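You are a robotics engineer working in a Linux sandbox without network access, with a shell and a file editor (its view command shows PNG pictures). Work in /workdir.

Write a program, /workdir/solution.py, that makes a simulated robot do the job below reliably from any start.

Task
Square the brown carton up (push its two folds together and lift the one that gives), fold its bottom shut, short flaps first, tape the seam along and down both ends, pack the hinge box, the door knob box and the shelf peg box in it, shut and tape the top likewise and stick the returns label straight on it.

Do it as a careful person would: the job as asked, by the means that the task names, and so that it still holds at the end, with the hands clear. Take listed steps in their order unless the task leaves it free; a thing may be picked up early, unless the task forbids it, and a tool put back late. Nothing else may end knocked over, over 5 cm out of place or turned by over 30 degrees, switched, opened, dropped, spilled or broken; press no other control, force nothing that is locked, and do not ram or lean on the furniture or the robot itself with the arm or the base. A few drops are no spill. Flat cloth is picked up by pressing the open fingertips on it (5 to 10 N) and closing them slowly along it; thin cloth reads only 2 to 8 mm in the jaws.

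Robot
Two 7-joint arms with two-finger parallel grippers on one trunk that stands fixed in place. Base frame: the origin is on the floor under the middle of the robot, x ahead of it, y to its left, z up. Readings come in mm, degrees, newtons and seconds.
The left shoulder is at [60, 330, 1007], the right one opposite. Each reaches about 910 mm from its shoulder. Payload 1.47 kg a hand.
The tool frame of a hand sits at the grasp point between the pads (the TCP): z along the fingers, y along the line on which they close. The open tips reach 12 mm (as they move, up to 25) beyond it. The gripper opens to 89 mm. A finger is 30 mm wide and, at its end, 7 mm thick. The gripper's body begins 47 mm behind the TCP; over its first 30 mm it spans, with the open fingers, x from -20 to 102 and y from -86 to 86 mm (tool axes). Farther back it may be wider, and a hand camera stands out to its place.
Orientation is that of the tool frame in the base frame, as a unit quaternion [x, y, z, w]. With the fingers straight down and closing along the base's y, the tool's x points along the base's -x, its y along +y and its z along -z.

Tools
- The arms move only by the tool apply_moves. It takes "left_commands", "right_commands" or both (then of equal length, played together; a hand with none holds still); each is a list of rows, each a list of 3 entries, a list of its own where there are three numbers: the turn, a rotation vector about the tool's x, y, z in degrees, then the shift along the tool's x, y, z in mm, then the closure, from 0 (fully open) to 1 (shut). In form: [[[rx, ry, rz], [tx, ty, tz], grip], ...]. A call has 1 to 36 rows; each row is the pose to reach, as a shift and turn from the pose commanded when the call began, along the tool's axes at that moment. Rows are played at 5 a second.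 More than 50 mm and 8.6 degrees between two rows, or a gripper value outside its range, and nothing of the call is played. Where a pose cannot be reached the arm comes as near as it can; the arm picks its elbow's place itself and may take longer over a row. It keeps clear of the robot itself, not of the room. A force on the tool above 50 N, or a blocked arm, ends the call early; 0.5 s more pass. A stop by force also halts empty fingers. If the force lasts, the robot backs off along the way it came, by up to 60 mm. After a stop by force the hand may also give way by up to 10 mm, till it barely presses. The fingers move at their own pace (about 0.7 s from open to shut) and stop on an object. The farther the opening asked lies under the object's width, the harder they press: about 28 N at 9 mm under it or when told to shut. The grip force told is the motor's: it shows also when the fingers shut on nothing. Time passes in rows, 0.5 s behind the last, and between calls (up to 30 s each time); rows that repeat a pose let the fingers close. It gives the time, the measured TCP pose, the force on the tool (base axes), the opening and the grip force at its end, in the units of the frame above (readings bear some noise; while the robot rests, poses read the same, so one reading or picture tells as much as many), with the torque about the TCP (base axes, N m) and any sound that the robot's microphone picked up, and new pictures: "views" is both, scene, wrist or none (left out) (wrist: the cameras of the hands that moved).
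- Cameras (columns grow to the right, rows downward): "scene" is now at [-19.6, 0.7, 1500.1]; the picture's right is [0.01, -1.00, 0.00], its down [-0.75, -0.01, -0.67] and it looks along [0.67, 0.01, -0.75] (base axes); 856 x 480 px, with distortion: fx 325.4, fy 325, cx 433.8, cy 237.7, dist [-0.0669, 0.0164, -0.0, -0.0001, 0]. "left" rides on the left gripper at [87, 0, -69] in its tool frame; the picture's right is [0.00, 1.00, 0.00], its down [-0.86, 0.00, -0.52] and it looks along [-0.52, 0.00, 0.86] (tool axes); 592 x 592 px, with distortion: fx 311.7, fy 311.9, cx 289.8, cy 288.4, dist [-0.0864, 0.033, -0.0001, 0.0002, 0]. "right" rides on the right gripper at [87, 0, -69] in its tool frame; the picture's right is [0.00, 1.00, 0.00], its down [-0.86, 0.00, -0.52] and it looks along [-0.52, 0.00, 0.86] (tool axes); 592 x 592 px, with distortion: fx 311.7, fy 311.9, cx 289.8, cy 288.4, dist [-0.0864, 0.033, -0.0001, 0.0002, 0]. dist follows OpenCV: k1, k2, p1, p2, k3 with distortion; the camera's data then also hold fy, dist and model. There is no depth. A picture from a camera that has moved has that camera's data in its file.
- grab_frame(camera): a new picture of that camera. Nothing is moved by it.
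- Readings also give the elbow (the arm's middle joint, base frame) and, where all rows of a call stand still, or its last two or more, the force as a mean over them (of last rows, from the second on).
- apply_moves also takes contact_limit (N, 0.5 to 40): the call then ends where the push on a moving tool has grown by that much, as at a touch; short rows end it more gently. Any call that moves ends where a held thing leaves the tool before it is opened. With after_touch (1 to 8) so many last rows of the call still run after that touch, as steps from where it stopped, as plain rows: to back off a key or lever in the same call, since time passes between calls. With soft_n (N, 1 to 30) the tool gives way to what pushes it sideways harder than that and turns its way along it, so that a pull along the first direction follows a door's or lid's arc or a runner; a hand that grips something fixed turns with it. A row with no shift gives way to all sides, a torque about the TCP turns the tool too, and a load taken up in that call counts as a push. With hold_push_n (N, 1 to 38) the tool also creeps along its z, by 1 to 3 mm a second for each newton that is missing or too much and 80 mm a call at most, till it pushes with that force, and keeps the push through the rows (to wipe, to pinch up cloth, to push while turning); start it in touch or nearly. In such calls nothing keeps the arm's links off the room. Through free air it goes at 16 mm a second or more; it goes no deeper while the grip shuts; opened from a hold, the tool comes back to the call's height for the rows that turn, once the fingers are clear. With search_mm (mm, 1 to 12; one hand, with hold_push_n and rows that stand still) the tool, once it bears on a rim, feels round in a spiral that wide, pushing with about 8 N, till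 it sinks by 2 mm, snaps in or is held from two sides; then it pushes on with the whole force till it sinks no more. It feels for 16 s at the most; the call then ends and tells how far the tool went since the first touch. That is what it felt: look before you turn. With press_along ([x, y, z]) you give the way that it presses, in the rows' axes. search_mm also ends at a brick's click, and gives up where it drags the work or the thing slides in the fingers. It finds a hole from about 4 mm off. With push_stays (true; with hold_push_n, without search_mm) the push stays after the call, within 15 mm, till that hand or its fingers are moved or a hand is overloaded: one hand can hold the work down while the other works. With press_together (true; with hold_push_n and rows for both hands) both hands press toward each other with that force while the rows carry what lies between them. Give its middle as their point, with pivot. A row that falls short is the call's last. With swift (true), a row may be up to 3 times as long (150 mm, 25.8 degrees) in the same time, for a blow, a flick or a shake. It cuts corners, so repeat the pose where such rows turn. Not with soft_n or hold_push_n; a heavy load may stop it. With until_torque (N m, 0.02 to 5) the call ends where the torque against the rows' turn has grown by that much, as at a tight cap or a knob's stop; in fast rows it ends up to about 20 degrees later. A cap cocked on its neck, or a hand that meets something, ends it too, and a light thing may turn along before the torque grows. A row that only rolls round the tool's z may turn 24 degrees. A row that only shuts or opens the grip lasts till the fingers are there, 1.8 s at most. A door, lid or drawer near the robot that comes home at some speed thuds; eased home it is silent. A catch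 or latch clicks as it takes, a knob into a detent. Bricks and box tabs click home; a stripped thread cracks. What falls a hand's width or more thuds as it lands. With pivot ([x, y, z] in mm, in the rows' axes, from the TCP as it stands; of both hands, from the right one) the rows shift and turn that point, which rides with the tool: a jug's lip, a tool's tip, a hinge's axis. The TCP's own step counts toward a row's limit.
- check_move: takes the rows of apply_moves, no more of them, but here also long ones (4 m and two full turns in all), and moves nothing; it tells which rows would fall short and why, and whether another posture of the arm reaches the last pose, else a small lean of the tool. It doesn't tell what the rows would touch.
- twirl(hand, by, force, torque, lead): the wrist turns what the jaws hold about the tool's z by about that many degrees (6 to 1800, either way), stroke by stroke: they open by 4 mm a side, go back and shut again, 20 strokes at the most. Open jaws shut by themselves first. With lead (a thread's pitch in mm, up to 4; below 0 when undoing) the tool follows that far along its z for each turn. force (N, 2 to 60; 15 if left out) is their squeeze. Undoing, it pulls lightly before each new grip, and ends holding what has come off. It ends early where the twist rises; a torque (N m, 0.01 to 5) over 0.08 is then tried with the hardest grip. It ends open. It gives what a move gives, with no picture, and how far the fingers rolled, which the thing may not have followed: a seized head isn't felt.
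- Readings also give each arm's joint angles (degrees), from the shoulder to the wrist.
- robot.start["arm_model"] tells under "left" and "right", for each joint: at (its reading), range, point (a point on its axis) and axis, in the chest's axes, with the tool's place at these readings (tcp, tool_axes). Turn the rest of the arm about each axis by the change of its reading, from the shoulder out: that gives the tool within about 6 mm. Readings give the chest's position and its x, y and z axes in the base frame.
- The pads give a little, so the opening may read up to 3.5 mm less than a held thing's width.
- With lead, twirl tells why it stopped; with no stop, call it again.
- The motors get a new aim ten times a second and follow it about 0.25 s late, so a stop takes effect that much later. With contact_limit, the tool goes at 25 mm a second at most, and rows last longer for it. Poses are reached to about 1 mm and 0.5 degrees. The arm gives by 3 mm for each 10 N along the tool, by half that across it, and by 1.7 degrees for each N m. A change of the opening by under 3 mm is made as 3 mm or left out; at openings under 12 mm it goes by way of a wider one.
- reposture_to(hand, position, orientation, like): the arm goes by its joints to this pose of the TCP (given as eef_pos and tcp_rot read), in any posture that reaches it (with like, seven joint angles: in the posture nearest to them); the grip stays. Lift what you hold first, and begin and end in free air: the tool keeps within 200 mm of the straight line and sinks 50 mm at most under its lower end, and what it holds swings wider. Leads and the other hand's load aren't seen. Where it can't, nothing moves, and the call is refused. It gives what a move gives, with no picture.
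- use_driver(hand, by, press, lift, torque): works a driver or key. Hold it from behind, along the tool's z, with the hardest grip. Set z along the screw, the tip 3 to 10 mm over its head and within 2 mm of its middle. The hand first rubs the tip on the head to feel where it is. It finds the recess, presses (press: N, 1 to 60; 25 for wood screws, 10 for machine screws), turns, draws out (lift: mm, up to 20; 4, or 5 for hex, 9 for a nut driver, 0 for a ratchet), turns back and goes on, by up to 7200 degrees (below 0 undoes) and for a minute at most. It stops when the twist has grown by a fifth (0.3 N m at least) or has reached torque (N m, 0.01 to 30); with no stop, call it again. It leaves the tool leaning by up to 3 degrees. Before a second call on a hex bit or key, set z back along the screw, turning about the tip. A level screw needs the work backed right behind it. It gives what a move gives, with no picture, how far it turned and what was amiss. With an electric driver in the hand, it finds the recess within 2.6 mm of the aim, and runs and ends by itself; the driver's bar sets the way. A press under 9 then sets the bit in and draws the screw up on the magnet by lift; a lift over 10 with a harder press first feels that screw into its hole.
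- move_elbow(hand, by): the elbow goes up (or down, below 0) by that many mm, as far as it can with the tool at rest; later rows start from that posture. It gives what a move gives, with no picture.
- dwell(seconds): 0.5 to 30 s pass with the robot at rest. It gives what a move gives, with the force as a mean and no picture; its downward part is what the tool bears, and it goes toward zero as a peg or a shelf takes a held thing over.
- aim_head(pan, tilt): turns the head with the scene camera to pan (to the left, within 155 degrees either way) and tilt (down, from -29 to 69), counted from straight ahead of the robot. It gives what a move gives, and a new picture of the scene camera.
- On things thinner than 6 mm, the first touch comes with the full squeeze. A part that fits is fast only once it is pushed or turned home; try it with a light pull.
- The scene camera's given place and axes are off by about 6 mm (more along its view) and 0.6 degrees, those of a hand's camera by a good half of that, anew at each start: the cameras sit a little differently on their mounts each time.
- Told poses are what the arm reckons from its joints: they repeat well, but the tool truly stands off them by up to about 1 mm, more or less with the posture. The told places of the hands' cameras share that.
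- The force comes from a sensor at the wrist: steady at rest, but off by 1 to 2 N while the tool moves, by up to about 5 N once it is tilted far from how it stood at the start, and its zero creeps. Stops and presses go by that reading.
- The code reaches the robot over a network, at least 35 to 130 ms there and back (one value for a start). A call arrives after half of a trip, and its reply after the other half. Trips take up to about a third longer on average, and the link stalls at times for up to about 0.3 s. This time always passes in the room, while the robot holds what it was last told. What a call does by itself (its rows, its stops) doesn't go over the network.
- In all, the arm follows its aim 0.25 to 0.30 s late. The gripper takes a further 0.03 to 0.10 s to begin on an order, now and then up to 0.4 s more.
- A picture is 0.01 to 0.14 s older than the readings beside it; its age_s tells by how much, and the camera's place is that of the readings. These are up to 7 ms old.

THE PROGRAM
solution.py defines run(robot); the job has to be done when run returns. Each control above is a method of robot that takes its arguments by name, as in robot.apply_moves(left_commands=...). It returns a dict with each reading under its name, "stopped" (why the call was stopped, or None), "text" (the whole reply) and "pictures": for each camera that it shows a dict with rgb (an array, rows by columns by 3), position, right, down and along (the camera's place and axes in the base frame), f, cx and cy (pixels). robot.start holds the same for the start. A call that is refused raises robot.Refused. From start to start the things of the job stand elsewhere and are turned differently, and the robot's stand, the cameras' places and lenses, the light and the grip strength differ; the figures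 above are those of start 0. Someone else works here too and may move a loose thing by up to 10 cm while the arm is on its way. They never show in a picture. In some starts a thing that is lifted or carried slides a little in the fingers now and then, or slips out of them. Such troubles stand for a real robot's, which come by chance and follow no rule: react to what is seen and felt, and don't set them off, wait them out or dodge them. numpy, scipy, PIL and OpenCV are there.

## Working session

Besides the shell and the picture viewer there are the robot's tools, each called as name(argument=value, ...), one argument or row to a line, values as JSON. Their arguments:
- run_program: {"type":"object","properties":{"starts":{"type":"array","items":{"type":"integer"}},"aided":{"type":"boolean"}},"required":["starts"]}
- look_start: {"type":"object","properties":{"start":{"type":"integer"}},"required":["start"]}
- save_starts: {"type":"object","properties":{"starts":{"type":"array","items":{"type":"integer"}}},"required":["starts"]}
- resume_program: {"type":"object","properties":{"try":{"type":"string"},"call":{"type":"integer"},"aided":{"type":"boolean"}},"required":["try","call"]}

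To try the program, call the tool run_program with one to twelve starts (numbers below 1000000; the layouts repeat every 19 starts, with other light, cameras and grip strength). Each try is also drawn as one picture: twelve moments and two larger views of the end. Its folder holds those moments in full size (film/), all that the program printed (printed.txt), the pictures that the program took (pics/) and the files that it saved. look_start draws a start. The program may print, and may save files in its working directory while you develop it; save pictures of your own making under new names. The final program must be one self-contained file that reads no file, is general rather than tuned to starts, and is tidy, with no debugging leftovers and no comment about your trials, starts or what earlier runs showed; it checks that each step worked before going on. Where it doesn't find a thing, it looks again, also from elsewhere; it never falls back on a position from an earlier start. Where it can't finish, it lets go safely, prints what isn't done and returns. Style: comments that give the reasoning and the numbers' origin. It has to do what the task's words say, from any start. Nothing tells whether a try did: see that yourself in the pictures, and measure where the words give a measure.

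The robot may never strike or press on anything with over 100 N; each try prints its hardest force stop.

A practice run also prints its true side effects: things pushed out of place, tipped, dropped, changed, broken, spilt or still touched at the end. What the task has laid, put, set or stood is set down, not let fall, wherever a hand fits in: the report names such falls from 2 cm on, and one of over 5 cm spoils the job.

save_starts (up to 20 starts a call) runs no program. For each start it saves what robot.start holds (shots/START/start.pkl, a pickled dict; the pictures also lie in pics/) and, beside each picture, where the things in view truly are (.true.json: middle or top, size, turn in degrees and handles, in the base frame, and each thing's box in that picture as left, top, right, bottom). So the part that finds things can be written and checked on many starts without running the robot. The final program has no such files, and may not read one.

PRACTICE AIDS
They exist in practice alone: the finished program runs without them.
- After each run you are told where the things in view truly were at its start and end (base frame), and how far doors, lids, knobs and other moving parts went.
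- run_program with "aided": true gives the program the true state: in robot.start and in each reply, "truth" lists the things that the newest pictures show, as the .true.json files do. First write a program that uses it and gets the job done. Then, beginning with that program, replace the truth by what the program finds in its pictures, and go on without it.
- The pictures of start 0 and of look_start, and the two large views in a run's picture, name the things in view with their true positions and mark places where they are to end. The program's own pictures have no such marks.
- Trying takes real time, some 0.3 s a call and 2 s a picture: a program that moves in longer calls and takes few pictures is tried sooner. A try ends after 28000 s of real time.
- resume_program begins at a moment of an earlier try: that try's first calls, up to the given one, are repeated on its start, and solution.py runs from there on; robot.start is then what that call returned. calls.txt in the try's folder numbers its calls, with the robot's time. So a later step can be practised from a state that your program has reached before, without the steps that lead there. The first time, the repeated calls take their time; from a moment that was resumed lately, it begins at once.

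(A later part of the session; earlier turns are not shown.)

```bash
cd /workdir; cat src/06*; sed -n 1,330p src/07*
```

```text
# ---------------------------------------------------------------- how the hands meet the work

def leaning(towards, degrees, camera_side):
    """Fingers down, their tips ahead in a level direction."""
    return frame(towards * sin(degrees) - UP * cos(degrees), camera_side)


def riding(pose, thing, goal):
    """The way of a hand that keeps its hold while a thing slides and turns to a goal."""
    return [shifted(swung(pose, thing.place, UP, wrap(goal.yaw - thing.yaw) * share),
                    (goal.place - thing.place) * share) for share in np.linspace(0, 1, 9)]


def is_at(thing, goal, distance, degrees):
    return norm(thing.place - goal.place) < distance and abs(wrap(thing.yaw - goal.yaw)) < degrees


def squaring_ways(flat, left_tip, right_tip, give=0.7):
    """The left tips stay behind their fold; the right ones ride up with the fold that gives.
    Each arm gives way by `give` mm for each newton of the push."""
    ways = {LEFT: [], RIGHT: []}
    # The creases start at 16 to 24 N and need less as the lever grows. The fingers lean away
    # from the rising walls, and both hands drift to the right to make room for the left one's
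    # lean. The right tips stay in the notch of the corner: 8 lower, the step in the fingers'
    # backs would come to stand on the wall's edge.
    for skew, push, left_lean, right_lean in (
            (2.5, 29, 7, 8), (4, 29, 7, 8), (8, 26, 7, 8), (13, 17, 7, 8), (20, 12, 7, 8), (30, 9, 7, 10),
            (40, 7, 10, 15), (50, 4, 18, 20), (60, 3, 28, 25), (75, 1, 38, 30), (88, 0, 45, 35),
            (96, 0, 48, 35)):
        corner = flat.along * (SHORT * cos(skew) - SHORT) + UP * ((SHORT - 1.5) * sin(skew) - 5.2)
        drift = flat.along * 0.8 * SHORT * (1 - cos(skew))
        ways[LEFT].append(fingertips(
            left_tip + drift + flat.along * push * give + UP * (7 * sin(left_lean) - 0.8),
            leaning(flat.along, left_lean, -flat.across)))
        ways[RIGHT].append(fingertips(right_tip + drift + corner - flat.along * push * give,
                                      leaning(-flat.along, right_lean, flat.across)))
    return ways


def at_flap(hinge, out, fold, radius):
    """Where fingertips meet a flap, and its outer normal there. A flap that leans out
    is lifted by its edge, with the tips as far under that as when it stands upright."""
    if fold < 0:
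        return hinge + FLAP * (UP * cos(fold) - out * sin(fold)) - UP * (FLAP - radius), out
    return hinge + radius * (UP * cos(fold) - out * sin(fold)), out * cos(fold) + UP * sin(fold)


def pushing(place, normal, R):
    """Shut fingers on a face; their tips' edges lie 13 from the middle, and half the card is 2."""
    return fingertips(place + normal * (2 + 13 * abs(normal @ R[:, 0])), R)


def rearward(carton):
    """Back along the seam, but not quite: the wrist cannot turn the camera right at its shoulder."""
    return heading(carton.yaw + 196)


def short_flap_way(carton, rim, hand):
    """Card springs back by about 72 degrees, so a flap folded by 166 stays level. At the end the
    finger lies along the flap and presses on its hinge, which centres a carton that has slid."""
    out, now = -SIDE[hand] * carton.along, min(carton.state[4 if hand == LEFT else 5], 60)
    camera_side = rearward(carton) if hand == LEFT else out
    way = [pushing(*at_flap(carton.place + 112 * out + (rim - 3) * UP, out, fold,
                            np.interp(fold, (120, 166), (56, 51))),
                   leaning(-out, np.interp(fold, (0, 70, 115, 166), (0, 18, 18, 12)), camera_side))
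           for fold in np.linspace(now - 15, 166, 19)]
    return [*way, shifted(way[-1], 4 * out)]


def long_flap_ways(carton, rim):
    """The right hand folds its flap ahead. The left one, a little open, folds its own with the
    outer finger and ends astride the seam, so that it alone holds both flaps down."""
    def left(fold):
        place, normal = at_flap(carton.at(-75, 77, rim), carton.across, fold, 57)
        return fingertips(place + 2 * normal - 17 * carton.across + 4 * UP,
                          leaning(carton.along, 15, rearward(carton)), 34)

    def right(fold):
        return pushing(*at_flap(carton.at(-5, -77, rim), -carton.across, fold, 52),
                       leaning(carton.across, 35, -carton.across))

    start = np.minimum(carton.state[6:], 45) - 8
    keys = np.maximum([start, (-25, -25), (0, 0), (15, 15), (40, 45), (45, 90), (70, 94), (90, 94),
                       (97, 94)], start)
    folds = np.vstack([np.linspace(a, b, 5)[1:] for a, b in zip(keys, keys[1:]) if (a != b).any()])
    return {LEFT: [shifted(left(start[0]), 6 * carton.across), *map(left, folds[:, 0])],
            RIGHT: [shifted(right(start[1]), -6 * carton.across), *map(right, folds[:, 1])]}


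def on_wall(middle, hand, raised, up=UP, half=75):
    """Both open fingertips on a long wall of a carton that lies along x. The hand is raised
    from the wall's normal towards `up`, and rolls on the tips' edges, 13 from their middle."""
    inward = -SIDE[hand] * Y
    R = frame(inward * cos(raised) - up * sin(raised), inward * sin(raised) + up * cos(raised))
    return middle - inward * half + 13 * np.sign(raised) * (up - R[:, 0]) - 13 * R[:, 2], R, 0


def box_grasp(box, name, side, along=0):
    """Across its width, 15 down from its top; the lean lifts the camera clear of the rest."""
    _, _, width, height = BOXES[name]
    side = box.along * np.sign(box.along @ side)
    return fingertips(box.at(along, 0, BENCH + height - 15), leaning(side, 6, side), width + 22)


def pitch_of(R):
    """How far the fingers lean towards the camera's side."""
    return np.degrees(np.arctan2(R[2, 0], -R[2, 2]))


# The gun is held slantwise from behind, its handle against the palm, which bears its weight.
GUN_GRIP = vec(35, 0, 2), frame(vec(sin(47), 0, -cos(47)), X)
LEG = 42                        # how far down each end the roller goes


def with_gun(grip, carton, top, track):
    """The tool's way for a track of the gun: its roller's middle along the seam and over the
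    top, and how far its handle leans from upright towards the robot, the way that it travels."""
    way = []
    for along, over, lean in track:
        nose = carton.along * sin(lean) - UP * cos(lean)
        axes = np.column_stack([nose, np.cross(nose, carton.across), -carton.across])
        way.append((carton.at(along, 0, top + over) + axes @ (grip[0] - ROLLER), axes @ grip[1]))
    return way


def label_grip(along, pitch, side):
    """Fingers along a label, one above it and one under it, the camera to its left or right."""
    return frame(along * cos(pitch) - UP * sin(pitch), side * np.cross(UP, along))


# ---------------------------------------------------------------- the job

SHUT = 95, 95, 90, 90       # the four flaps' folds
CARD = 1.5, 6               # what the jaws read on one flap


class Job:
    """The steps. Each starts from what it sees, so that it can be tried again, and checks its end."""

    def __init__(self, robot):
        self.robot, self.body = robot, Body(robot)
        self.mounts = {camera: np.zeros(6) for camera in (*HANDS, 'scene')}
        self.views, self.seen = [], None
        self.bench = self.gun = self.label = self.carton = None
        self.gun_home = self.gun_rest = None
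        self.boxes, self.sites = {}, {}

    @property
    def rim(self):
        """The height of the standing carton's upper hinges."""
        return self.carton.corners()[0][:, 2].max()

    # ------------------------------------------------------------ looking

    def look(self, *cameras):
        return [View(self.robot.grab_frame(camera=camera)['pictures'][camera], self.mounts[camera])
                for camera in cameras]

    def stand_back(self, target, *hands):
        """Takes the hands to their porches, open and pointing at a place, as their cameras then do."""
        self.body.travel({hand: [(PORCH[hand], frame(target - PORCH[hand], self.body.aim[hand][1][:, 0])
                                  @ turn(Y, 5), 0)] for hand in hands})

    def carton_views(self):
        """The carton from three sides; the pictures hold until it is handled."""
        if self.carton is not self.seen:
            self.stand_back(at_height(self.carton.place, BENCH + 90), *HANDS)
            self.views = self.look(LEFT, RIGHT, 'scene')
        return self.views

    def from_above(self, place, height):
        """A picture straight down, which shows a standing flap against the bench."""
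        pose = camera_pose(at_height(place, height), place, self.body.outward(RIGHT, place))
        self.body.travel({RIGHT: [(*pose, 0)]})
        return self.look(RIGHT)

    def see_carton(self, *rivals, views=None):
        """Fits the carton as expected or in a rival shape; if none fits well, all round about too."""
        views = self.views = views or self.carton_views()
        shapes = [self.carton, *rivals]
        found = best_fit([shape.moved(*shape.state) for shape in shapes], views, 24)
        if found.match < 0.45:
            found = best_fit([found] + [
                shape.moved(*(shape.place + 70 * heading(way))[:2], shape.yaw + twist)
                for shape in shapes for way in range(0, 360, 60) for twist in (-15, 15)], views, 40)
        require(found.match > 0.2, 'the carton is not seen')
        self.carton = self.seen = found
        return found

    def expect(self, *flaps):
        """Notes the folds that a move should have given the standing carton's flaps."""
        self.carton = self.carton.moved(*self.carton.state[:4], *flaps)

    def fixtures(self):
        return self.gun.put(GUN) + self.label.put(FEEDER)

    def locate(self, thing, views, taken):
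        """Someone may have moved it meanwhile, so it is also searched for."""
        return best_fit([thing.moved(*thing.state), search(thing, views, self.bench, taken)], views, 10)

    def find_again(self, thing, views, taken=()):
        found = self.locate(thing, views, taken)
        require(found.match > 0.3, 'a thing is not seen where it lay, nor near by')
        return found

    def overviews(self):
        """Gives ever more pictures of the whole bench, from above and from the head."""
        views = []
        for ahead, aside in ((530, 0), (600, 110), (470, -80)):
            ways = {hand: [] for hand in HANDS}
            for hand, way in ways.items():
                for roll in (0, 50, -50):
                    place = vec(ahead, -115 + SIDE[hand] * (265 + aside), 1190) + 60 * heading(roll)
                    way.append((*camera_pose(place, place - UP + 0.1 * heading(roll), heading(roll)), 0))
            self.body.travel(ways)
            for poses in zip(*ways.values()):
                self.body.move({hand: [pose] for hand, pose in zip(HANDS, poses)})
                views += self.look(*HANDS)
            self.stand_back(vec(620, -150, BENCH), *HANDS)
            views += self.look('scene')
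            yield views

    def locate_gun(self, views):
        """After a fall it may lie on any side. Its handle alone looks alike on all of them."""
        gun = self.locate(tape_gun().moved(*self.gun.state[:3]), views, [])
        if gun.match > 0.6:
            return gun
        bar = Thing(lambda: [HANDLE + HANDLE_HEIGHT * UP], ['red'], (0, 0, 0), (15, 15, 8))
        handle = search(bar, views, self.bench, [])
        fallen = best_fit([fallen_gun(handle, twist, roll)
                           for twist in (0, 180) for roll in (0, 90, 180, 270)], views)
        return fallen if abs(fallen.state[3]) > 45 and fallen.match > gun.match else gun

    def take_stock(self):
        """Finds the loose things anew, after trouble that may have scattered them."""
        for views in self.overviews():
            gun, *boxes = things = [self.locate_gun(views)] + [
                self.locate(box, views, self.fixtures()) for box in self.boxes.values()]
            if gun.match > 0.3:
                self.gun = gun
            self.boxes.update({name: box for name, box in zip(self.boxes, boxes) if box.match > 0.25})
            if min(thing.match for thing in things) > 0.35:
                break

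    def survey(self):
        """Finds everything from above, and fits the cameras' mounts by what they all see."""
        self.robot.aim_head(pan=-12, tilt=50)
        mounts = [(self.mounts[hand], vec(2.5, 2.5, 2.5, 0.25, 0.25, 0.25)) for hand in HANDS]
        mounts.append((self.mounts['scene'], vec(4, 4, 7, 0.5, 0.5, 0.5)))
        for views in self.overviews():
            self.bench, taken, things = bench_top(views), [], []
            for thing in (tape_gun(), flat_carton(), label_sheet(FEEDER_TOP), *map(small_box, BOXES)):
                things.append(search(thing, views, self.bench, taken))
                taken += things[-1].corners() if taken else things[-1].put(GUN)
            fit(things, views, 12, mounts)
            if min(thing.match for thing in things) > 0.4:
                break
        require(min(thing.match for thing in things) > 0.3, 'not all things are seen')
        self.gun, flat, self.label, *boxes = things
        self.boxes = dict(zip(BOXES, boxes))
        self.label.state[2] = wrap(self.label.yaw, 180)     # its free end is towards the robot

        def slots(guess):       # the dark slots between the flaps of the upper two walls
            points = [guess.at(-s, t, BENCH + 10) for s in range(29, 46, 2) for t in (-110, -90, -70, 70, 90, 110)]
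            return sum(view.shows('dark', points).sum() for view in views)

        self.carton = max(flat, flat.moved(*flat.place[:2], wrap(flat.yaw + 180)), key=slots)
        self.choose_sites()

    def choose_sites(self):
        """The wishes suit the arms best: folds to the left and right, seam towards the left arm."""
        def choose(site, wish, yaws, more=()):
            return site.choose(wish, yaws, self.fixtures() + list(more), self.bench, self.body.arms)

        before_label = self.label.put([patch((-210, -100), (-55, 55))])     # the hand that takes it
        self.sites = {'squaring': choose(squaring_site(), self.carton.state, range(-100, -49, 6)),
                      'shearing': choose(shearing_site(), (605, -170, -80), range(-90, -59, 10)),
                      'taping': choose(taping_site(), (605, -170, -35), range(-55, -34, 4), before_label),
                      'packing': choose(packing_site(), (590, -130, 0), (0,))}

    # ------------------------------------------------------------ moves that several steps share

    def come_down(self, ways, height):
        """Brings the hands over their ways' starts and gently down to them."""
        self.body.travel({hand: [shifted(way[0], height * UP), *way] for hand, way in ways.items()})
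        touched = self.body.move({hand: way[:1] for hand, way in ways.items()}, step=15, contact_limit=5)
        require(not touched, 'the fingers met something on their way down')

    def rise(self, height, *hands):
        """Up, and a little towards the shoulders, since the reach shortens with the height."""
        self.body.shift({hand: height * (UP - 0.15 * self.body.outward(hand, self.body.aim[hand][0]))
                         for hand in hands}, step=30)

    def holds(self, widths, *hands):
        return all(widths[0] < self.body.width(hand) < widths[1] for hand in hands)

    def pinch(self, ways):
        """Takes upright flaps from above; gives the ways with the fingers shut."""
        self.come_down({hand: [(*way[0][:2], closure(40)), *way] for hand, way in ways.items()}, 55)
        self.body.grip(0, *ways)
        require(self.holds(CARD, *ways), 'the fingers missed a flap')

    def unpinch(self, *hands):
        self.body.grip(30, *hands)
        self.rise(70, *hands)

    def drag(self, hand, thing, goal, over, newtons):
        """Slides a thing to a goal under the fingertips, which start from a pose over it."""
        body = self.body
        self.come_down({hand: riding(over, thing, goal)}, 100)
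        body.press(hand, newtons, body.force(hand))
        body.go(hand, *riding(body.aim[hand], thing, goal), step=10, swing=3)
        self.rise(100, hand)

    def let_go(self):
        """After trouble: sets a box down, frees the fingers, rises and puts the gun back."""
        body, self.seen = self.body, None
        body.settle(*HANDS)
        if LEFT in body.load:
            body.shift({LEFT: (BENCH - body.aim[LEFT][0][2]) * UP}, step=5, contact_limit=2)
            del body.load[LEFT]
        for hand in HANDS:
            if hand not in body.load:
                body.grip(min(FULL_OPENING, body.width(hand) + 16), hand)
            self.rise(np.clip(1030 + 100 * (hand in body.load) - body.aim[hand][0][2], 0, 200), hand)
        if RIGHT in body.load:
            self.stand_back(at_height(self.carton.place, BENCH + 90), LEFT)
            self.return_gun()

    # ------------------------------------------------------------ the small boxes

    def hindrances(self, name):
        others = [part for other, box in self.boxes.items() if other != name for part in box.corners()]
        return others + self.fixtures() + self.carton.corners()

    def roomiest(self, name, poses):
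        """The first of the poses that leaves the left hand 8 of room, else the best one."""
        poses = map(self.body.arms[LEFT].within_reach, poses)
        return max(poses, key=lambda pose: min(8, hand_room(pose, self.hindrances(name))))

    def grasp_for(self, name, side):
        return self.roomiest(name, [box_grasp(self.boxes[name], name, side, along)
                                    for along in (0, -7, 7, -14, 14)])

    def free_place(self, name, twists, needed=()):
        box = self.boxes[name]
        return parking_site().choose(box.state, box.yaw + vec(*twists), [*self.hindrances(name), *needed],
                                     self.bench, self.body.arms)

    def slide_free(self, name, site):
        """By its top, off the middle if that lies under the label's free end."""
        box, (_, length, width, height) = self.boxes[name], BOXES[name]
        sides = [turn(UP, roll) @ self.body.outward(LEFT, box.place) for roll in (0, -40, 40, -80, 80, -120, 120)]
        spots = [box.at(s * length, t * width, BENCH + height + 20)
                 for s in (0, -0.35, 0.35) for t in (0, -0.4, 0.4)]
        over = self.roomiest(name, [fingertips(spot, leaning(side, 6, side), 16 * (spot is spots[0]))
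                                    for spot in spots for side in sides])
        self.drag(LEFT, box, site, over, 4)
        self.boxes[name] = box.moved(*site.state)

    def reach_for_box(self, name, onward):
        """Brings the fingers down beside a box, such that the arm can follow onward(grasp).
        Gives the grasp, or None if the box had to be slid free first or has moved meanwhile."""
        body, box = self.body, self.boxes[name]
        grasps = [grasp for grasp in (self.grasp_for(name, box.along), self.grasp_for(name, -box.along))
                  if pitch_of(grasp[1]) > 3 and abs(body.roll(LEFT, grasp)) < 150]
        roomy = [grasp for grasp in grasps if hand_room(grasp, self.hindrances(name)) >= 0]
        way = body.easiest(LEFT, [[shifted(grasp, 170 * UP), grasp, shifted(grasp, 210 * UP), *onward(grasp)]
                                  for grasp in roomy or grasps])
        body.travel({LEFT: way})
        for height in (55, 0, None):
            self.boxes[name] = self.find_again(self.boxes[name], self.look(LEFT), self.fixtures())
            grasp = self.grasp_for(name, way[0][1][:, 0])
            if height is None or not is_at(self.boxes[name], box, 20, 12):
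                break
            site = box if roomy else self.free_place(name, [0])
            if not is_at(site, box, 15, 12):
                return self.slide_free(name, site)
            body.go(LEFT, shifted(grasp, max(height, 22) * UP), step=25)
            body.go(LEFT, shifted(grasp, height * UP), step=15, contact_limit=4)
        if norm(body.pose(LEFT)[0] - grasp[0]) < 8:
            return grasp
        return self.rise(np.clip(900 - body.aim[LEFT][0][2], 0, 150), LEFT)

    def take_box(self, name, onward):
        """Lifts a box. Gives a function for the tool's pose that has it stand at a place."""
        body = self.body
        grasp = next(filter(None, (self.reach_for_box(name, onward) for _ in range(4))), None)
        require(grasp, 'the fingers found no way down beside it')
        for width in BOXES[name][2:]:       # after a fall it may lie on its side
            body.grip(width - 6, LEFT)      # light enough for a card box
            if self.holds((width - 4, width + 3), LEFT):
                body.load[LEFT] = body.width(LEFT)
                break
        require(LEFT in body.load, 'it is not between the fingers')
        place, R = body.pose(LEFT)
        side, pitch = unit(np.cross(UP, R[:, 1])), pitch_of(R)
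        foot = leaning(side, pitch, side).T @ (at_height(self.boxes[name].place, BENCH) - place) * (1, 0, 1)
        away = unit(self.boxes[name].place - self.label.place)       # from under the label's free end
        body.go(LEFT, shifted(grasp[:2], 10 * UP), shifted(grasp[:2], 30 * UP + 15 * away), step=10)
        self.rise(180, LEFT)

        def setting(place, side, tilt=0):
            R = turn(side, tilt) @ leaning(side, pitch, side)
            return place - R @ foot, R

        return setting

    def set_box_down(self, pose):
        """From 22 over its place, more than it can have slid in the fingers, down to a touch."""
        body = self.body
        body.go(LEFT, shifted(pose, 22 * UP), step=20)
        require(body.go(LEFT, shifted(pose, -12 * UP), step=3, contact_limit=1.5), 'it came to rest on nothing')
        body.grip(body.load.pop(LEFT) + 8, LEFT)
        body.shift({LEFT: -35 * body.aim[LEFT][1][:, 2]}, step=10)

    def clear_the_way(self):
        """Moves aside the boxes that lie where the carton and the hands need room."""
        needed = [part for site in self.sites.values() for part in site.corners()]
        for name in BOXES:
            if least(room_round(needed + self.carton.corners()), self.boxes[name].corners())[0] > 12:
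                continue
            box, site = self.boxes[name], self.free_place(name, (0, -30, 30, -60, 60, 90), needed)
            setting = self.take_box(name, lambda grasp: riding(shifted(grasp, 160 * UP), box, site))
            pose = setting(at_height(site.place, BENCH), site.along * np.sign(
                site.along @ turn(UP, site.yaw - box.yaw) @ self.body.aim[LEFT][1][:, 0]))
            self.body.go(LEFT, shifted(pose, 160 * UP))
            self.set_box_down(pose)
            self.rise(110, LEFT)
            self.boxes[name] = self.find_again(box.moved(*site.state), self.look(LEFT), self.fixtures())
            require(is_at(self.boxes[name], site, 25, 181), f'the {name} is not where it was put')

    def pack(self, name, along, floor):
        """Lays a box across the carton; the hand tilts so that its body stays over the middle."""
        def over():
            return carton.at(0, 12, 960), leaning(-carton.across, 15, -carton.across)

        def way_over(start):    # half way the hand is half turned, the way round that the wrist allows
            half = turn(UP, (body.roll(LEFT, over()) - body.roll(LEFT, start)) / 2)
            return [(at_height((start[0] + over()[0]) / 2, 965), half @ start[1]), over()]

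        body, carton = self.body, self.carton
        if least(room_round(carton.corners()[:1]), self.boxes[name].corners())[0] < -20:
            del self.boxes[name]
            return print(f'The {name} lies in the carton already.')
        self.stand_back(at_height(carton.place, BENCH + 90), RIGHT)
        setting = self.take_box(name, lambda grasp: [*way_over(grasp), shifted(over(), -180 * UP)])
        body.go(LEFT, *way_over(body.aim[LEFT]), step=30)
        carton = self.see_carton(views=self.look(RIGHT, 'scene'))
        pose = setting(carton.at(along, 6, floor), -carton.across, 9 * np.sign(along))
        body.go(LEFT, over(), (at_height(pose[0], 850), pose[1]), step=20)
        self.set_box_down(pose)
        body.go(LEFT, over())
        packed = carton.moved(*carton.at(along, 6, 0)[:2], carton.yaw + 90)
        face = [packed.at(s, t, floor + BOXES[name][3]) for s in range(-30, 31, 6) for t in range(-18, 19, 6)]
        require(self.look(LEFT)[0].shows(BOXES[name][0], face).mean() > 0.1, 'it is not seen in the carton')
        del self.boxes[name]
```

```bash
cd /workdir; sed -n 331,809p src/07* | head -c 29900
```

```text
    # ------------------------------------------------------------ making up the carton

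    def drag_flat(self, site):
        """Slides the flat carton under the open fingertips, by a sixth of a turn at most."""
        flat = self.carton
        goal = flat.moved(*site.place[:2], flat.yaw + np.clip(wrap(site.yaw - flat.yaw), -60, 60))
        R = frame(-UP, flat.across * np.sign(flat.across[0]))
        self.drag(RIGHT, flat, goal, fingertips(flat.at(30, 0, BENCH + 22), R, FULL_OPENING), 8)
        self.carton = goal

    def see_opening(self):
        """How far the lying carton has opened; after a try it may have stayed anywhere on the way."""
        carton = self.carton
        if len(carton.state) == 3:
            self.see_carton()
            return 0
        return self.see_carton(*[lying_tube(carton.at(along, 0, 0), carton.yaw, skew)
                                 for along, skew in ((-40, 3), (0, 3), (45, 40), (90, 40))]).state[3]

    def push_tube_back(self, site):
        """Pushes the upper right corner; the tube slides before its creases give."""
        tube, skew = self.carton, self.carton.state[3]
        lag = (tube.place - site.at(-35, 0, 0)) @ tube.along
        if lag > 45:
            corner = tube.at(LONG / 2 + SHORT * cos(skew), 0, BENCH + SHORT * sin(skew) - 5)
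            way = [fingertips(corner + along * tube.along, leaning(-tube.along, 8, tube.across))
                   for along in (28, -lag, 30 - lag)]
            self.come_down({RIGHT: way}, 70)
            self.body.go(RIGHT, *way, step=8, contact_limit=10)
            self.rise(120, RIGHT)
            self.carton = lying_tube(tube.at(-lag, 0, 0), tube.yaw, skew)

    def square_up(self):
        body, site = self.body, self.sites['squaring']
        for _ in range(5):
            skew, flat = self.see_opening(), self.carton
            if skew > 22:
                self.push_tube_back(site)
                return
            if skew:        # an earlier try has left it all but flat
                flat = self.carton = flat_carton().moved(*flat.at(SHORT / 2, 0, 0)[:2], flat.yaw)
            if skew > 6 or is_at(flat, site, 18, 8):
                break
            self.drag_flat(site)
        tips = {hand: flat.at(-SIDE[hand] * (FLAT_HALF + 19), 0, BENCH + 17) for hand in HANDS}
        ways = squaring_ways(flat, *[at_height(tips[hand], BENCH + 4) for hand in HANDS])
        self.come_down({hand: [fingertips(tips[hand], way[0][1]), *way] for hand, way in ways.items()}, 90)
        # The left tips stand on the bench. The right ones stay 5 over it, where they meet the
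        # upper wall's whole edge, and push the carton against the left ones.
        for hand, lift in ((LEFT, 0.5), (RIGHT, 5)):
            body.shift({hand: -24 * UP}, step=1.5, contact_limit=2)
            require(abs(body.tip(hand)[2] - BENCH) < 4.5, 'the fingertips did not reach the bench')
            body.shift({hand: lift * UP})
        unloaded = body.force(RIGHT)

        def push():
            return (body.force(RIGHT) - unloaded) @ flat.along

        body.shift({LEFT: 13 * flat.along}, step=3)
        require(body.shift({RIGHT: -35 * flat.along}, step=3, contact_limit=3), 'no fold was felt')
        tips = body.tip(LEFT), body.tip(RIGHT)
        self.carton = lying_tube(flat.at(-35, 0, 0), flat.yaw, 40)      # as it will spring back
        body.shift({hand: 15 * SIDE[hand] * flat.along for hand in HANDS}, step=3)
        require(push() > 8, 'the fingers slipped off the fold')
        ways = squaring_ways(flat, *tips, min(1, 15 / push()))
        body.move({hand: way[:4] for hand, way in ways.items()}, step=3)
        require(push() > 1.5, 'the fingers slipped off the fold')
        body.move({hand: way[4:] for hand, way in ways.items()}, step=6, swing=4)
        body.move({hand: way[:-6:-1] for hand, way in ways.items()}, step=10, swing=5, contact_limit=12)
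        body.shift({LEFT: -8 * flat.along, RIGHT: 30 * flat.along}, step=6)
        body.shift({LEFT: -20 * flat.along + 60 * UP, RIGHT: 20 * flat.along + 10 * UP}, step=15)
        self.rise(130, *HANDS)
        require(self.see_opening() > 22, 'the carton has not opened')
        self.push_tube_back(site)

    def stand_up(self):
        """Lifts the upper wall's near flap, so that the carton comes to stand on its far flaps."""
        body, site, skew = self.body, self.sites['shearing'], self.carton.state[3]
        standing = standing_carton(BOTTOM_RIM, site.at(0, 77, 0) - 77 * heading(site.yaw + skew), site.yaw, skew)
        tube = self.see_carton(standing)
        if len(tube.state) > 4:
            return
        skew = tube.state[3]
        height = SHORT * sin(skew) + 4
        # slantwise from the left, and from above, which keeps the wrist off the bench
        level = frame(tube.across * cos(39) + tube.along * sin(39), tube.along)
        start = tube.at(SHORT * cos(skew) - 80, -121, BENCH + height), turn(tube.along, -22) @ level
        way = []
        for angle in range(10, 91, 5):      # 248 from the pinch to the far flaps' edges
            place = start[0] + (site.at(-80, 77, 0) - start[0]) * angle / 90
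            z = BENCH + 248 * sin(angle) + height * cos(angle) + 15 * sin(angle) ** 0.5
            way.append((at_height(place, z), turn(UP, wrap(site.yaw - tube.yaw) * angle / 90)
                        @ turn(tube.along, -max(angle, 22)) @ level))
        before = (*shifted(start, -60 * start[1][:, 2]), closure(36))
        self.come_down({LEFT: [before, start, *way]}, 100)
        require(not body.go(LEFT, start, step=15, contact_limit=4), "the fingers met the flap's edge")
        body.go(LEFT, (*shifted(start, 16 * UP), 1), step=5)
        body.grip(0, LEFT)
        require(self.holds(CARD, LEFT), 'the fingers missed the flap')
        body.go(LEFT, *way, step=20)
        require(self.holds(CARD, LEFT), 'the flap slipped out')
        body.shift({LEFT: -24 * UP}, step=3, contact_limit=2)
        self.unpinch(LEFT)
        self.carton = standing
        require(len(self.see_carton(tube).state) > 4, 'the carton does not stand')

    def shear(self):
        """Leans the walls over the other way by as much as they spring back, till they stay square."""
        body, carton = self.body, self.see_carton()
        skew = carton.state[3]
        far = at_height(carton.place + 77 * heading(carton.yaw + skew), BENCH + 228)

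        def near(angle):
            return fingertips(far - 154 * heading(carton.yaw + angle) + 55 * carton.along,
                              leaning(-carton.along, 30, -carton.along))

        hold = fingertips(far - 64 * carton.along, leaning(carton.along, 39, carton.along))
        if abs(skew - 90) > 5:
            beyond = 154 if skew < 90 else 45
            way = [near(angle) for angle in np.r_[np.linspace(skew, beyond, 20), np.linspace(beyond, 90, 10)]]
            self.pinch({LEFT: [hold], RIGHT: way})
            body.go(RIGHT, *way, step=15)
            self.unpinch(*HANDS)
            self.carton = standing_carton(self.rim, far - 77 * carton.across, carton.yaw)
            skew = self.see_carton().state[3]
        require(abs(skew - 91) < 9, 'the carton is not square')

    def bring_to_taping(self):
        """Slides it by its short flaps, turned short by the 6 degrees that folding turns it on."""
        carton, site = self.see_carton(), self.sites['taping']
        goal = carton.moved(*site.place[:2], site.yaw - 5)
        ways = {}
        for hand in HANDS:      # the fingers lean away from the shoulder, which lengthens the reach
            place = carton.at(-SIDE[hand] * 112, 0, self.rim + 45)
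            lean = 20 * self.body.outward(hand, place) @ carton.across
            ways[hand] = riding(fingertips(place, leaning(carton.across, lean, -SIDE[hand] * carton.across)),
                                carton, goal)
        self.pinch(ways)
        self.body.move(ways, step=20, swing=5)
        self.unpinch(*HANDS)
        self.carton = goal
        require(is_at(self.see_carton(), goal, 25, 10), 'the carton has not come along')

    def fold_short_flaps(self):
        body, carton = self.body, self.see_carton()
        ways = {hand: short_flap_way(carton, self.rim, hand) for hand in HANDS}
        self.come_down(ways, 45)
        body.move(ways, step=15)
        body.shift({hand: 8 * SIDE[hand] * carton.along for hand in HANDS})
        body.shift({hand: 80 * UP + 20 * SIDE[hand] * carton.along for hand in HANDS}, step=15)
        self.rise(110, *HANDS)
        self.expect(95, 95)
        views = self.carton_views() + self.from_above(carton.place, self.rim + 300)
        carton = self.see_carton(views=views)
        for end in (-112, 112):     # from above, a flap that still stood would hide the bench beyond it
            blade = [carton.at(end, t, self.rim + z) for t in range(-50, 51, 10) for z in (45, 55, 65)]
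            if views[-1].shows('card', blade).mean() > 0.75:
                self.expect(0, 0)
                raise Trouble('a short flap still stands')

    # ------------------------------------------------------------ taping

    def roll_gun_back(self):
        """Twists a fallen gun by its handle beyond the point where it tips on to its next side."""
        body = self.body
        for _ in range(3):
            if len(self.gun.state) == 3:
                return
            gun, handle = self.gun, self.gun.corners()[0].mean(0)
            # the lift keeps the lower finger's knuckle off the bench
            twist, lift = {1: (-55, 22), 2: (-78, 42), 3: (55, 22)}[round(gun.state[3] / 90)]
            grasp = gun.at(12, 0, max(handle[2] + 4, BENCH + 32)), turn(UP, gun.yaw) @ GUN_GRIP[1]
            way = [shifted(swung(grasp, handle, gun.along, twist * share), lift * share * UP)
                   for share in np.linspace(0, 1, 6)]
            self.come_down({RIGHT: [(*grasp, closure(60)), *way]}, 120)
            body.grip(0, RIGHT)
            require(self.holds((17, 36), RIGHT), 'the fingers missed the handle')
            body.go(RIGHT, *way, step=8, swing=4)
            body.grip(46, RIGHT)
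            body.shift({RIGHT: -50 * way[-1][1][:, 2]}, step=10)
            self.rise(200, RIGHT)
            self.take_stock()
        require(len(self.gun.state) == 3, 'the gun does not lie on its plate')

    def take_gun(self):
        """Gives the tool's pose in the gun's frame."""
        body = self.body

        def grasp():
            axes = turn(UP, self.gun.yaw)
            return self.gun.at(0, 0, HANDLE_HEIGHT) + axes @ GUN_GRIP[0], axes @ GUN_GRIP[1], closure(53)

        body.travel({RIGHT: [shifted(grasp(), 170 * UP), grasp(), shifted(grasp(), 250 * UP)]})
        for _ in range(7):
            self.gun = self.find_again(self.gun, self.look(RIGHT))
            off = body.aim[RIGHT][0] - grasp()[0]
            if norm(off[:2]) > 12:
                body.go(RIGHT, shifted(body.aim[RIGHT], (150 - off[2]) * UP), shifted(grasp(), 150 * UP))
            elif off[2] > 70:
                body.go(RIGHT, shifted(grasp(), 55 * UP), step=25)
            else:
                break
        body.go(RIGHT, shifted(grasp(), 22 * UP), shifted(grasp(), -8 * UP), step=3, contact_limit=2)
        require(norm(body.pose(RIGHT)[0] - grasp()[0]) < 7, 'the palm did not meet the handle')
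        body.grip(0, RIGHT)
        require(self.holds((18, 25), RIGHT), 'the handle is not between the fingers')
        body.load[RIGHT] = body.width(RIGHT)
        self.gun_home = self.gun_home or self.gun       # also after a fall it goes back to its place
        self.gun_rest = riding(body.pose(RIGHT), self.gun, self.gun_home)[-1]
        place = turn(UP, -self.gun.yaw) @ (body.pose(RIGHT)[0] - self.gun.at(0, 0, HANDLE_HEIGHT))
        return place * (1, 0, 1), GUN_GRIP[1]

    def return_gun(self):
        body, rest = self.body, self.gun_rest
        body.travel({RIGHT: [shifted(rest, 200 * UP), rest]})
        body.go(RIGHT, shifted(rest, 40 * UP), step=25)
        body.go(RIGHT, shifted(rest, -6 * UP), step=3, contact_limit=3)
        del body.load[RIGHT]
        self.gun, self.gun_home = self.gun_home, None
        body.grip(53, RIGHT)
        body.shift({RIGHT: 170 * UP}, step=30)

    def shut_and_tape(self):
        self.roll_gun_back()
        if min(self.carton.state[6:]) > 68 and not self.tape_fault():   # from an earlier try
            if self.gun_home:
                self.take_gun()
                self.rise(200, RIGHT)
                self.return_gun()
            return
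        body, carton, top = self.body, self.see_carton(), self.rim + 2
        ways = long_flap_ways(carton, self.rim)
        self.come_down(ways, 60 - min(0, *carton.state[6:]) * 0.6)
        unloaded = body.force(LEFT)
        require(not body.move(ways, step=15, contact_limit=20), 'the long flaps do not give')
        body.shift({RIGHT: 100 * UP - 60 * carton.across})
        body.press(LEFT, 12, unloaded)
        self.carton = carton.moved(*carton.place[:2], carton.yaw + 4, carton.state[3], *SHUT)
        self.stand_back(at_height(carton.place, top - 40), RIGHT)
        views = self.look(RIGHT, 'scene') + self.from_above(carton.at(130, -30, 0), top + 290)
        carton = self.see_carton(views=views)
        require(min(carton.state[6:]) > 75, 'the long flaps are not down')

        grip = self.take_gun()
        body.press(LEFT, 12, unloaded)      # a touch of one hand takes the push out of both
        body.shift({RIGHT: 50 * UP}, step=8)
        body.shift({RIGHT: 200 * UP}, step=25)

        def track(*points):
            return with_gun(grip, carton, top, points)

        def roll(way, inward, newtons):
            """The tape sticks only where the roller presses, so it feels for each face, and goes
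            on from where it has found it. Gives how far off the way that is."""
            body.press(RIGHT, newtons, weight, inward)
            felt = body.aim[RIGHT][0] - way[0][0]
            body.go(RIGHT, *[shifted(pose, felt) for pose in way], step=5)
            return felt

        # The roller, 20 thick, gives by 17 under the push on a wall, and would catch on the far
        # edge; so it is led out and over that before it is pressed on the top.
        down = track((190, 90, 30), (150, 20, 15), (140, -LEG, 8), (126, -LEG, 8))
        far_end = track((116, -LEG, 8), (116, -2, 8), (120, 6, 10), (122, 13, 12), (119, 13, 14))
        first_stretch = track((110, 3, 14), (90, 3, 20), (45, 3, 25))
        seam = track((0, 4, 30), (-50, 4, 40), (-100, 4, 45), (-122, 4, 48), (-130, 4, 50), (-138, -1, 51),
                     (-142, -6, 52), (-142, -16, 52))
        near_end = track((-122, -16, 52), (-122, -LEG, 52))
        tear_off = track((-150, -LEG, 52), (-200, -40, 52), (-235, 0, 52), (-235, 80, 45))
        body.travel({RIGHT: down + far_end + seam + tear_off})
        body.go(RIGHT, *down, step=15, swing=4)
        weight = body.force(RIGHT)
        roll(far_end, -carton.along, 7.5)       # a new strip takes from about 4 N on
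        felt = roll(first_stretch, -UP, 10)
        # The tape now holds the flaps; the left hand makes way, and holds the carton against the roller.
        body.shift({LEFT: 70 * UP - 10 * carton.along + 20 * carton.across})
        R = frame(0.3 * carton.along - carton.across - 1.1 * UP, -carton.along)
        self.come_down({LEFT: [fingertips(carton.at(-30, 58, top + 18), R)]}, 50)
        body.press(LEFT, 11, body.force(LEFT))
        body.go(RIGHT, *[shifted(pose, felt) for pose in seam], step=6)
        for _ in range(6):      # on a carton that has been drawn along, the roller is still on top
            if (body.force(RIGHT) - weight)[2] > 6:
                body.shift({RIGHT: -10 * carton.along}, step=5)
        weight = body.force(RIGHT)
        roll(near_end, carton.along, 6)
        body.go(RIGHT, *tear_off, step=10)
        body.shift({LEFT: 60 * UP - 25 * carton.along})
        self.stand_back(at_height(carton.place, top - 40), LEFT)
        self.return_gun()
        self.seen = None
        fault = self.tape_fault()
        require(not fault, fault)

    def tape_fault(self):
        """Says what is amiss with the tape, if anything."""
        carton, top = self.see_carton(), self.rim + 2
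        if min(carton.state[6:]) < 68:      # loose, they spring back to about 53
            return 'the flaps have sprung open'
        # from beyond the far end the camera, which is tilted towards the fingers, sees that wall
        pose = fingertips(carton.at(165, 0, top + 35), leaning(carton.along, 12, carton.along), FULL_OPENING)
        self.body.travel({RIGHT: [shifted(pose, 60 * UP), pose]})
        self.body.go(RIGHT, pose)
        views = self.views + self.look(RIGHT)
        self.rise(70, RIGHT)
        strips = {'along the seam': (UP, [carton.at(s, 0, top) for s in range(-100, 101, 10)])}
        for end, side in (('near', -1), ('far', 1)):
            strips[f'down the {end} end'] = side * carton.along, [
                carton.at(side * 114, 0, top - z) for z in range(12, 37, 4)]

        def contrast(view, strip):      # 0.2 in the shade and 1 in the light, if it covers both flaps
            return np.min([np.mean([view.warmth(strip + side * t * carton.across)
                                    - view.warmth(strip + side * (t + 38) * carton.across)
                                    for t in (7, 10, 13)], axis=0) for side in (-1, 1)], axis=0)

        for where, (normal, strip) in strips.items():
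            seen = [contrast(view, strip) > 0.08 for view in views
                    if unit(view.camera()[0] - strip[0]) @ normal > 0.2]
            if np.any(seen, axis=0).mean() < 0.85:
                return f'no tape is seen {where}'
        return None

    # ------------------------------------------------------------ the other way up

    def is_turned_over(self):
        """Its outline is the same either way up; the tape's leg on the near wall tells which."""
        carton = self.see_carton(self.carton.moved(*self.sites['packing'].state))
        high, low = self.views[-1].warmth([carton.at(-114, 0, z) for z in (BOTTOM_RIM - 25, BENCH + 25)])
        rim, flaps = (TOP_RIM, (0, 0, 0, 0)) if low > high else (BOTTOM_RIM, SHUT)
        self.carton = self.seen = standing_carton(rim, carton.place, carton.yaw, carton.state[3], flaps)
        return low > high

    def turn_over(self):
        """Between the hands' open fingertips it is turned along x, lifted and rolled end over end."""
        if self.is_turned_over():
            return
        body, carton, site = self.body, self.carton, self.sites['packing']
        middle = at_height(carton.place, BENCH + 112)       # just over the lower flaps' hinges
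        aloft = at_height(site.place, BENCH + 212)

        def turning(hand, yaw, gap=0):      # one fingertip, 51 from the middle, pushes it round
            shift = SIDE[hand] * (51 * (X - heading(yaw)) + (79 + gap) * heading(yaw + 90))
            return on_wall(middle + shift, hand, 45, half=0)

        ways = {hand: [turning(hand, carton.yaw, 25), *[turning(hand, yaw) for yaw in np.linspace(carton.yaw, 0, 8)],
                       on_wall(middle, hand, 45), on_wall(middle + 100 * UP, hand, 45),
                       *[on_wall(aloft, hand, raised) for raised in np.linspace(45, 0, 9)],
                       *[on_wall(aloft, hand, 0, turn(Y, roll) @ UP) for roll in range(6, 181, 6)],
                       *[on_wall(aloft, hand, raised, -UP) for raised in np.linspace(-5, -65, 11)],
                       on_wall(aloft - 125 * UP, hand, -65, -UP)] for hand in HANDS}
        self.come_down(ways, 130)
        body.move({hand: way[1:10] for hand, way in ways.items()}, step=6)
        body.move({hand: way[10:] for hand, way in ways.items()}, step=25)
        body.shift({hand: -22 * UP for hand in HANDS}, step=4)
        body.shift({hand: 20 * SIDE[hand] * Y for hand in HANDS}, step=7)
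        self.rise(170, *HANDS)
        self.seen = None
        require(self.is_turned_over(), 'the carton has not turned over')

    def spread_long_flaps(self):
        """Bent out by 102 they stay at about 45, which leaves the gripper room. The light carton
        would follow the finger, so the other hand holds it back from inside, as low as it can."""
        for hand, other in (HANDS, HANDS[::-1]):
            carton = self.see_carton()
            folds, out = dict(zip(HANDS, carton.state[6:])), SIDE[hand] * carton.across
            if folds[hand] < -35:
                continue
            hinge = carton.at(0, 0, self.rim + 2) + 77 * out
            way = [pushing(hinge + 55 * (UP * cos(fold) - out * sin(fold)),
                           -out * cos(fold) - UP * sin(fold), leaning(-out, 20, out))
                   for fold in np.r_[np.linspace(folds[hand] + 16, -102, 14), np.linspace(-90, -20, 7)]]
            stop = pushing(hinge - 152 * out + (-12 if folds[other] < -35 else 18) * UP, out, leaning(out, 6, -out))
            ways = {hand: way, other: [shifted(stop, 14 * out)] + [stop] * (len(way) - 1)}
            self.come_down(ways, 95)
            self.body.move(ways, step=15)
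            self.body.shift({other: 10 * out})
            self.rise(120, *HANDS)
            self.expect(*carton.state[4:6], *{**folds, hand: -45}.values())
            self.see_carton(carton)
        require(max(self.carton.state[6:]) < -25, 'the flaps have not stayed apart')

    # ------------------------------------------------------------ the label

    def stick_label(self):
        """Takes it by its free end, sets its far end down and lays it back along the seam."""
        body, carton, top = self.body, self.see_carton(), self.rim + 2

        def over(along, height, side, opening=0):
            return fingertips(carton.at(along, -34, top + height), label_grip(carton.along, 45, side), opening)

        def grasp(side):
            return fingertips(self.label.at(-43, 0, FEEDER_TOP), label_grip(self.label.along, 25, side), 30)

        def laying(side):       # 97 from the fingertips to the far end, which stays where it first touches
            return ([over(0, height, side) for height in (150, 95, 78)]
                    + [over(57 - 97 * cos(slope), 97 * sin(slope), side) for slope in (40, 25, 12)])

        way = body.easiest(LEFT, [[shifted(grasp(side), -60 * self.label.along + 150 * UP), grasp(side),
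                                   shifted(grasp(side), 180 * UP), *laying(side), over(-110, 80, side)]
                                  for side in (1, -1)])
        side = np.sign(way[0][1][:, 0] @ self.label.across)
        body.travel({LEFT: way})
        self.label = self.find_again(self.label, self.look(LEFT, 'scene'))
        self.label.state[2] = wrap(self.label.yaw, 180)
        pose, ahead = grasp(side), self.label.along
        body.go(LEFT, shifted(pose, -60 * ahead + 15 * UP), step=25)
        require(not body.go(LEFT, shifted(pose, -25 * ahead), pose, step=8, contact_limit=4), 'the fingers met the feeder')
        body.grip(0, LEFT)
        require(self.holds((0.1, 4), LEFT), 'the label is not between the fingers')
        body.go(LEFT, *[shifted(pose[:2], along * ahead + height * UP)      # peels it off its liner
                        for along, height in ((0, 10), (8, 30), (25, 60), (30, 100), (0, 180))], step=10)
        body.go(LEFT, laying(side)[0], step=25)
        body.go(LEFT, *laying(side)[1:], step=6)
        body.go(LEFT, over(-40, 14, side, 14), step=3)
        body.grip(14, LEFT)
        body.go(LEFT, over(-70, 15, side, 14), step=3)
        body.go(LEFT, over(-110, 80, side, 14), step=10)
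        self.seen = None

    def press_label(self):
        body, carton, top = self.body, self.see_carton(), self.rim + 2
        label = label_sheet(top).moved(*carton.at(0, -34, 0)[:2], carton.yaw)
        label = self.find_again(label, self.views, self.fixtures())
        require(is_at(label, carton, 60, 181) and abs(wrap(label.yaw - carton.yaw, 180)) < 6,
                'the label does not lie straight on the carton')
        along = label.along * np.sign(label.along @ carton.along)
        dabs = [fingertips(at_height(label.place, top + 14) + s * along, leaning(along, 8, along), 40)
                for s in (42, 14, -14, -42)]
        self.come_down({RIGHT: dabs}, 80)
        for dab in dabs:
            body.go(RIGHT, dab)
            body.shift({RIGHT: -24 * UP}, step=3, contact_limit=5)
            body.go(RIGHT, dab)
        self.rise(80, RIGHT)
        self.stand_back(at_height(carton.place, top), RIGHT)

    def steps(self):
        def closing(end):
            return [(f'turning the carton to shut its {end}', self.bring_to_taping),
                    (f"folding the {end}'s short flaps", self.fold_short_flaps),
                    (f'shutting and taping the {end}', self.shut_and_tape)]

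        # Two boxes lie side by side on the short flaps, 9 over the bench; the third lies on them.
        return [('finding the things', self.survey),
                ('clearing room for the carton', self.clear_the_way),
                ('squaring the carton up', self.square_up),
                ('standing it up', self.stand_up),
                ('setting its walls square', self.shear),
                *closing('bottom'),
                ('turning it over', self.turn_over),
                ('spreading its flaps', self.spread_long_flaps),
                ('packing the hinge box', lambda: self.pack('hinge box', -29, BENCH + 9)),
                ('packing the door knob box', lambda: self.pack('door knob box', 36, BENCH + 9)),
                ('packing the shelf peg box', lambda: self.pack('shelf peg box', 0, BENCH + 45)),
                *closing('top'),
                ('sticking the label on', self.stick_label),
                ('pressing the label down', self.press_label)]


def attempt(robot, text, action):
    try:
        action()
        return True
    except (Trouble, robot.Refused) as trouble:
        print(f'Trouble in {text}: {trouble}')
        return False


def run(robot):
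    job = Job(robot)
    steps = job.steps()
    for index, (text, step) in enumerate(steps):
        for _ in range(8):
            if attempt(robot, text, step):
                break
            if any(attempt(robot, 'letting go', job.let_go) for _ in range(3)) and job.sites:
                attempt(robot, 'looking round', job.take_stock)
        else:
            print('Not done:', '; '.join(text for text, _ in steps[index:]))
            return
    print('The carton is packed, taped and labelled.')
```

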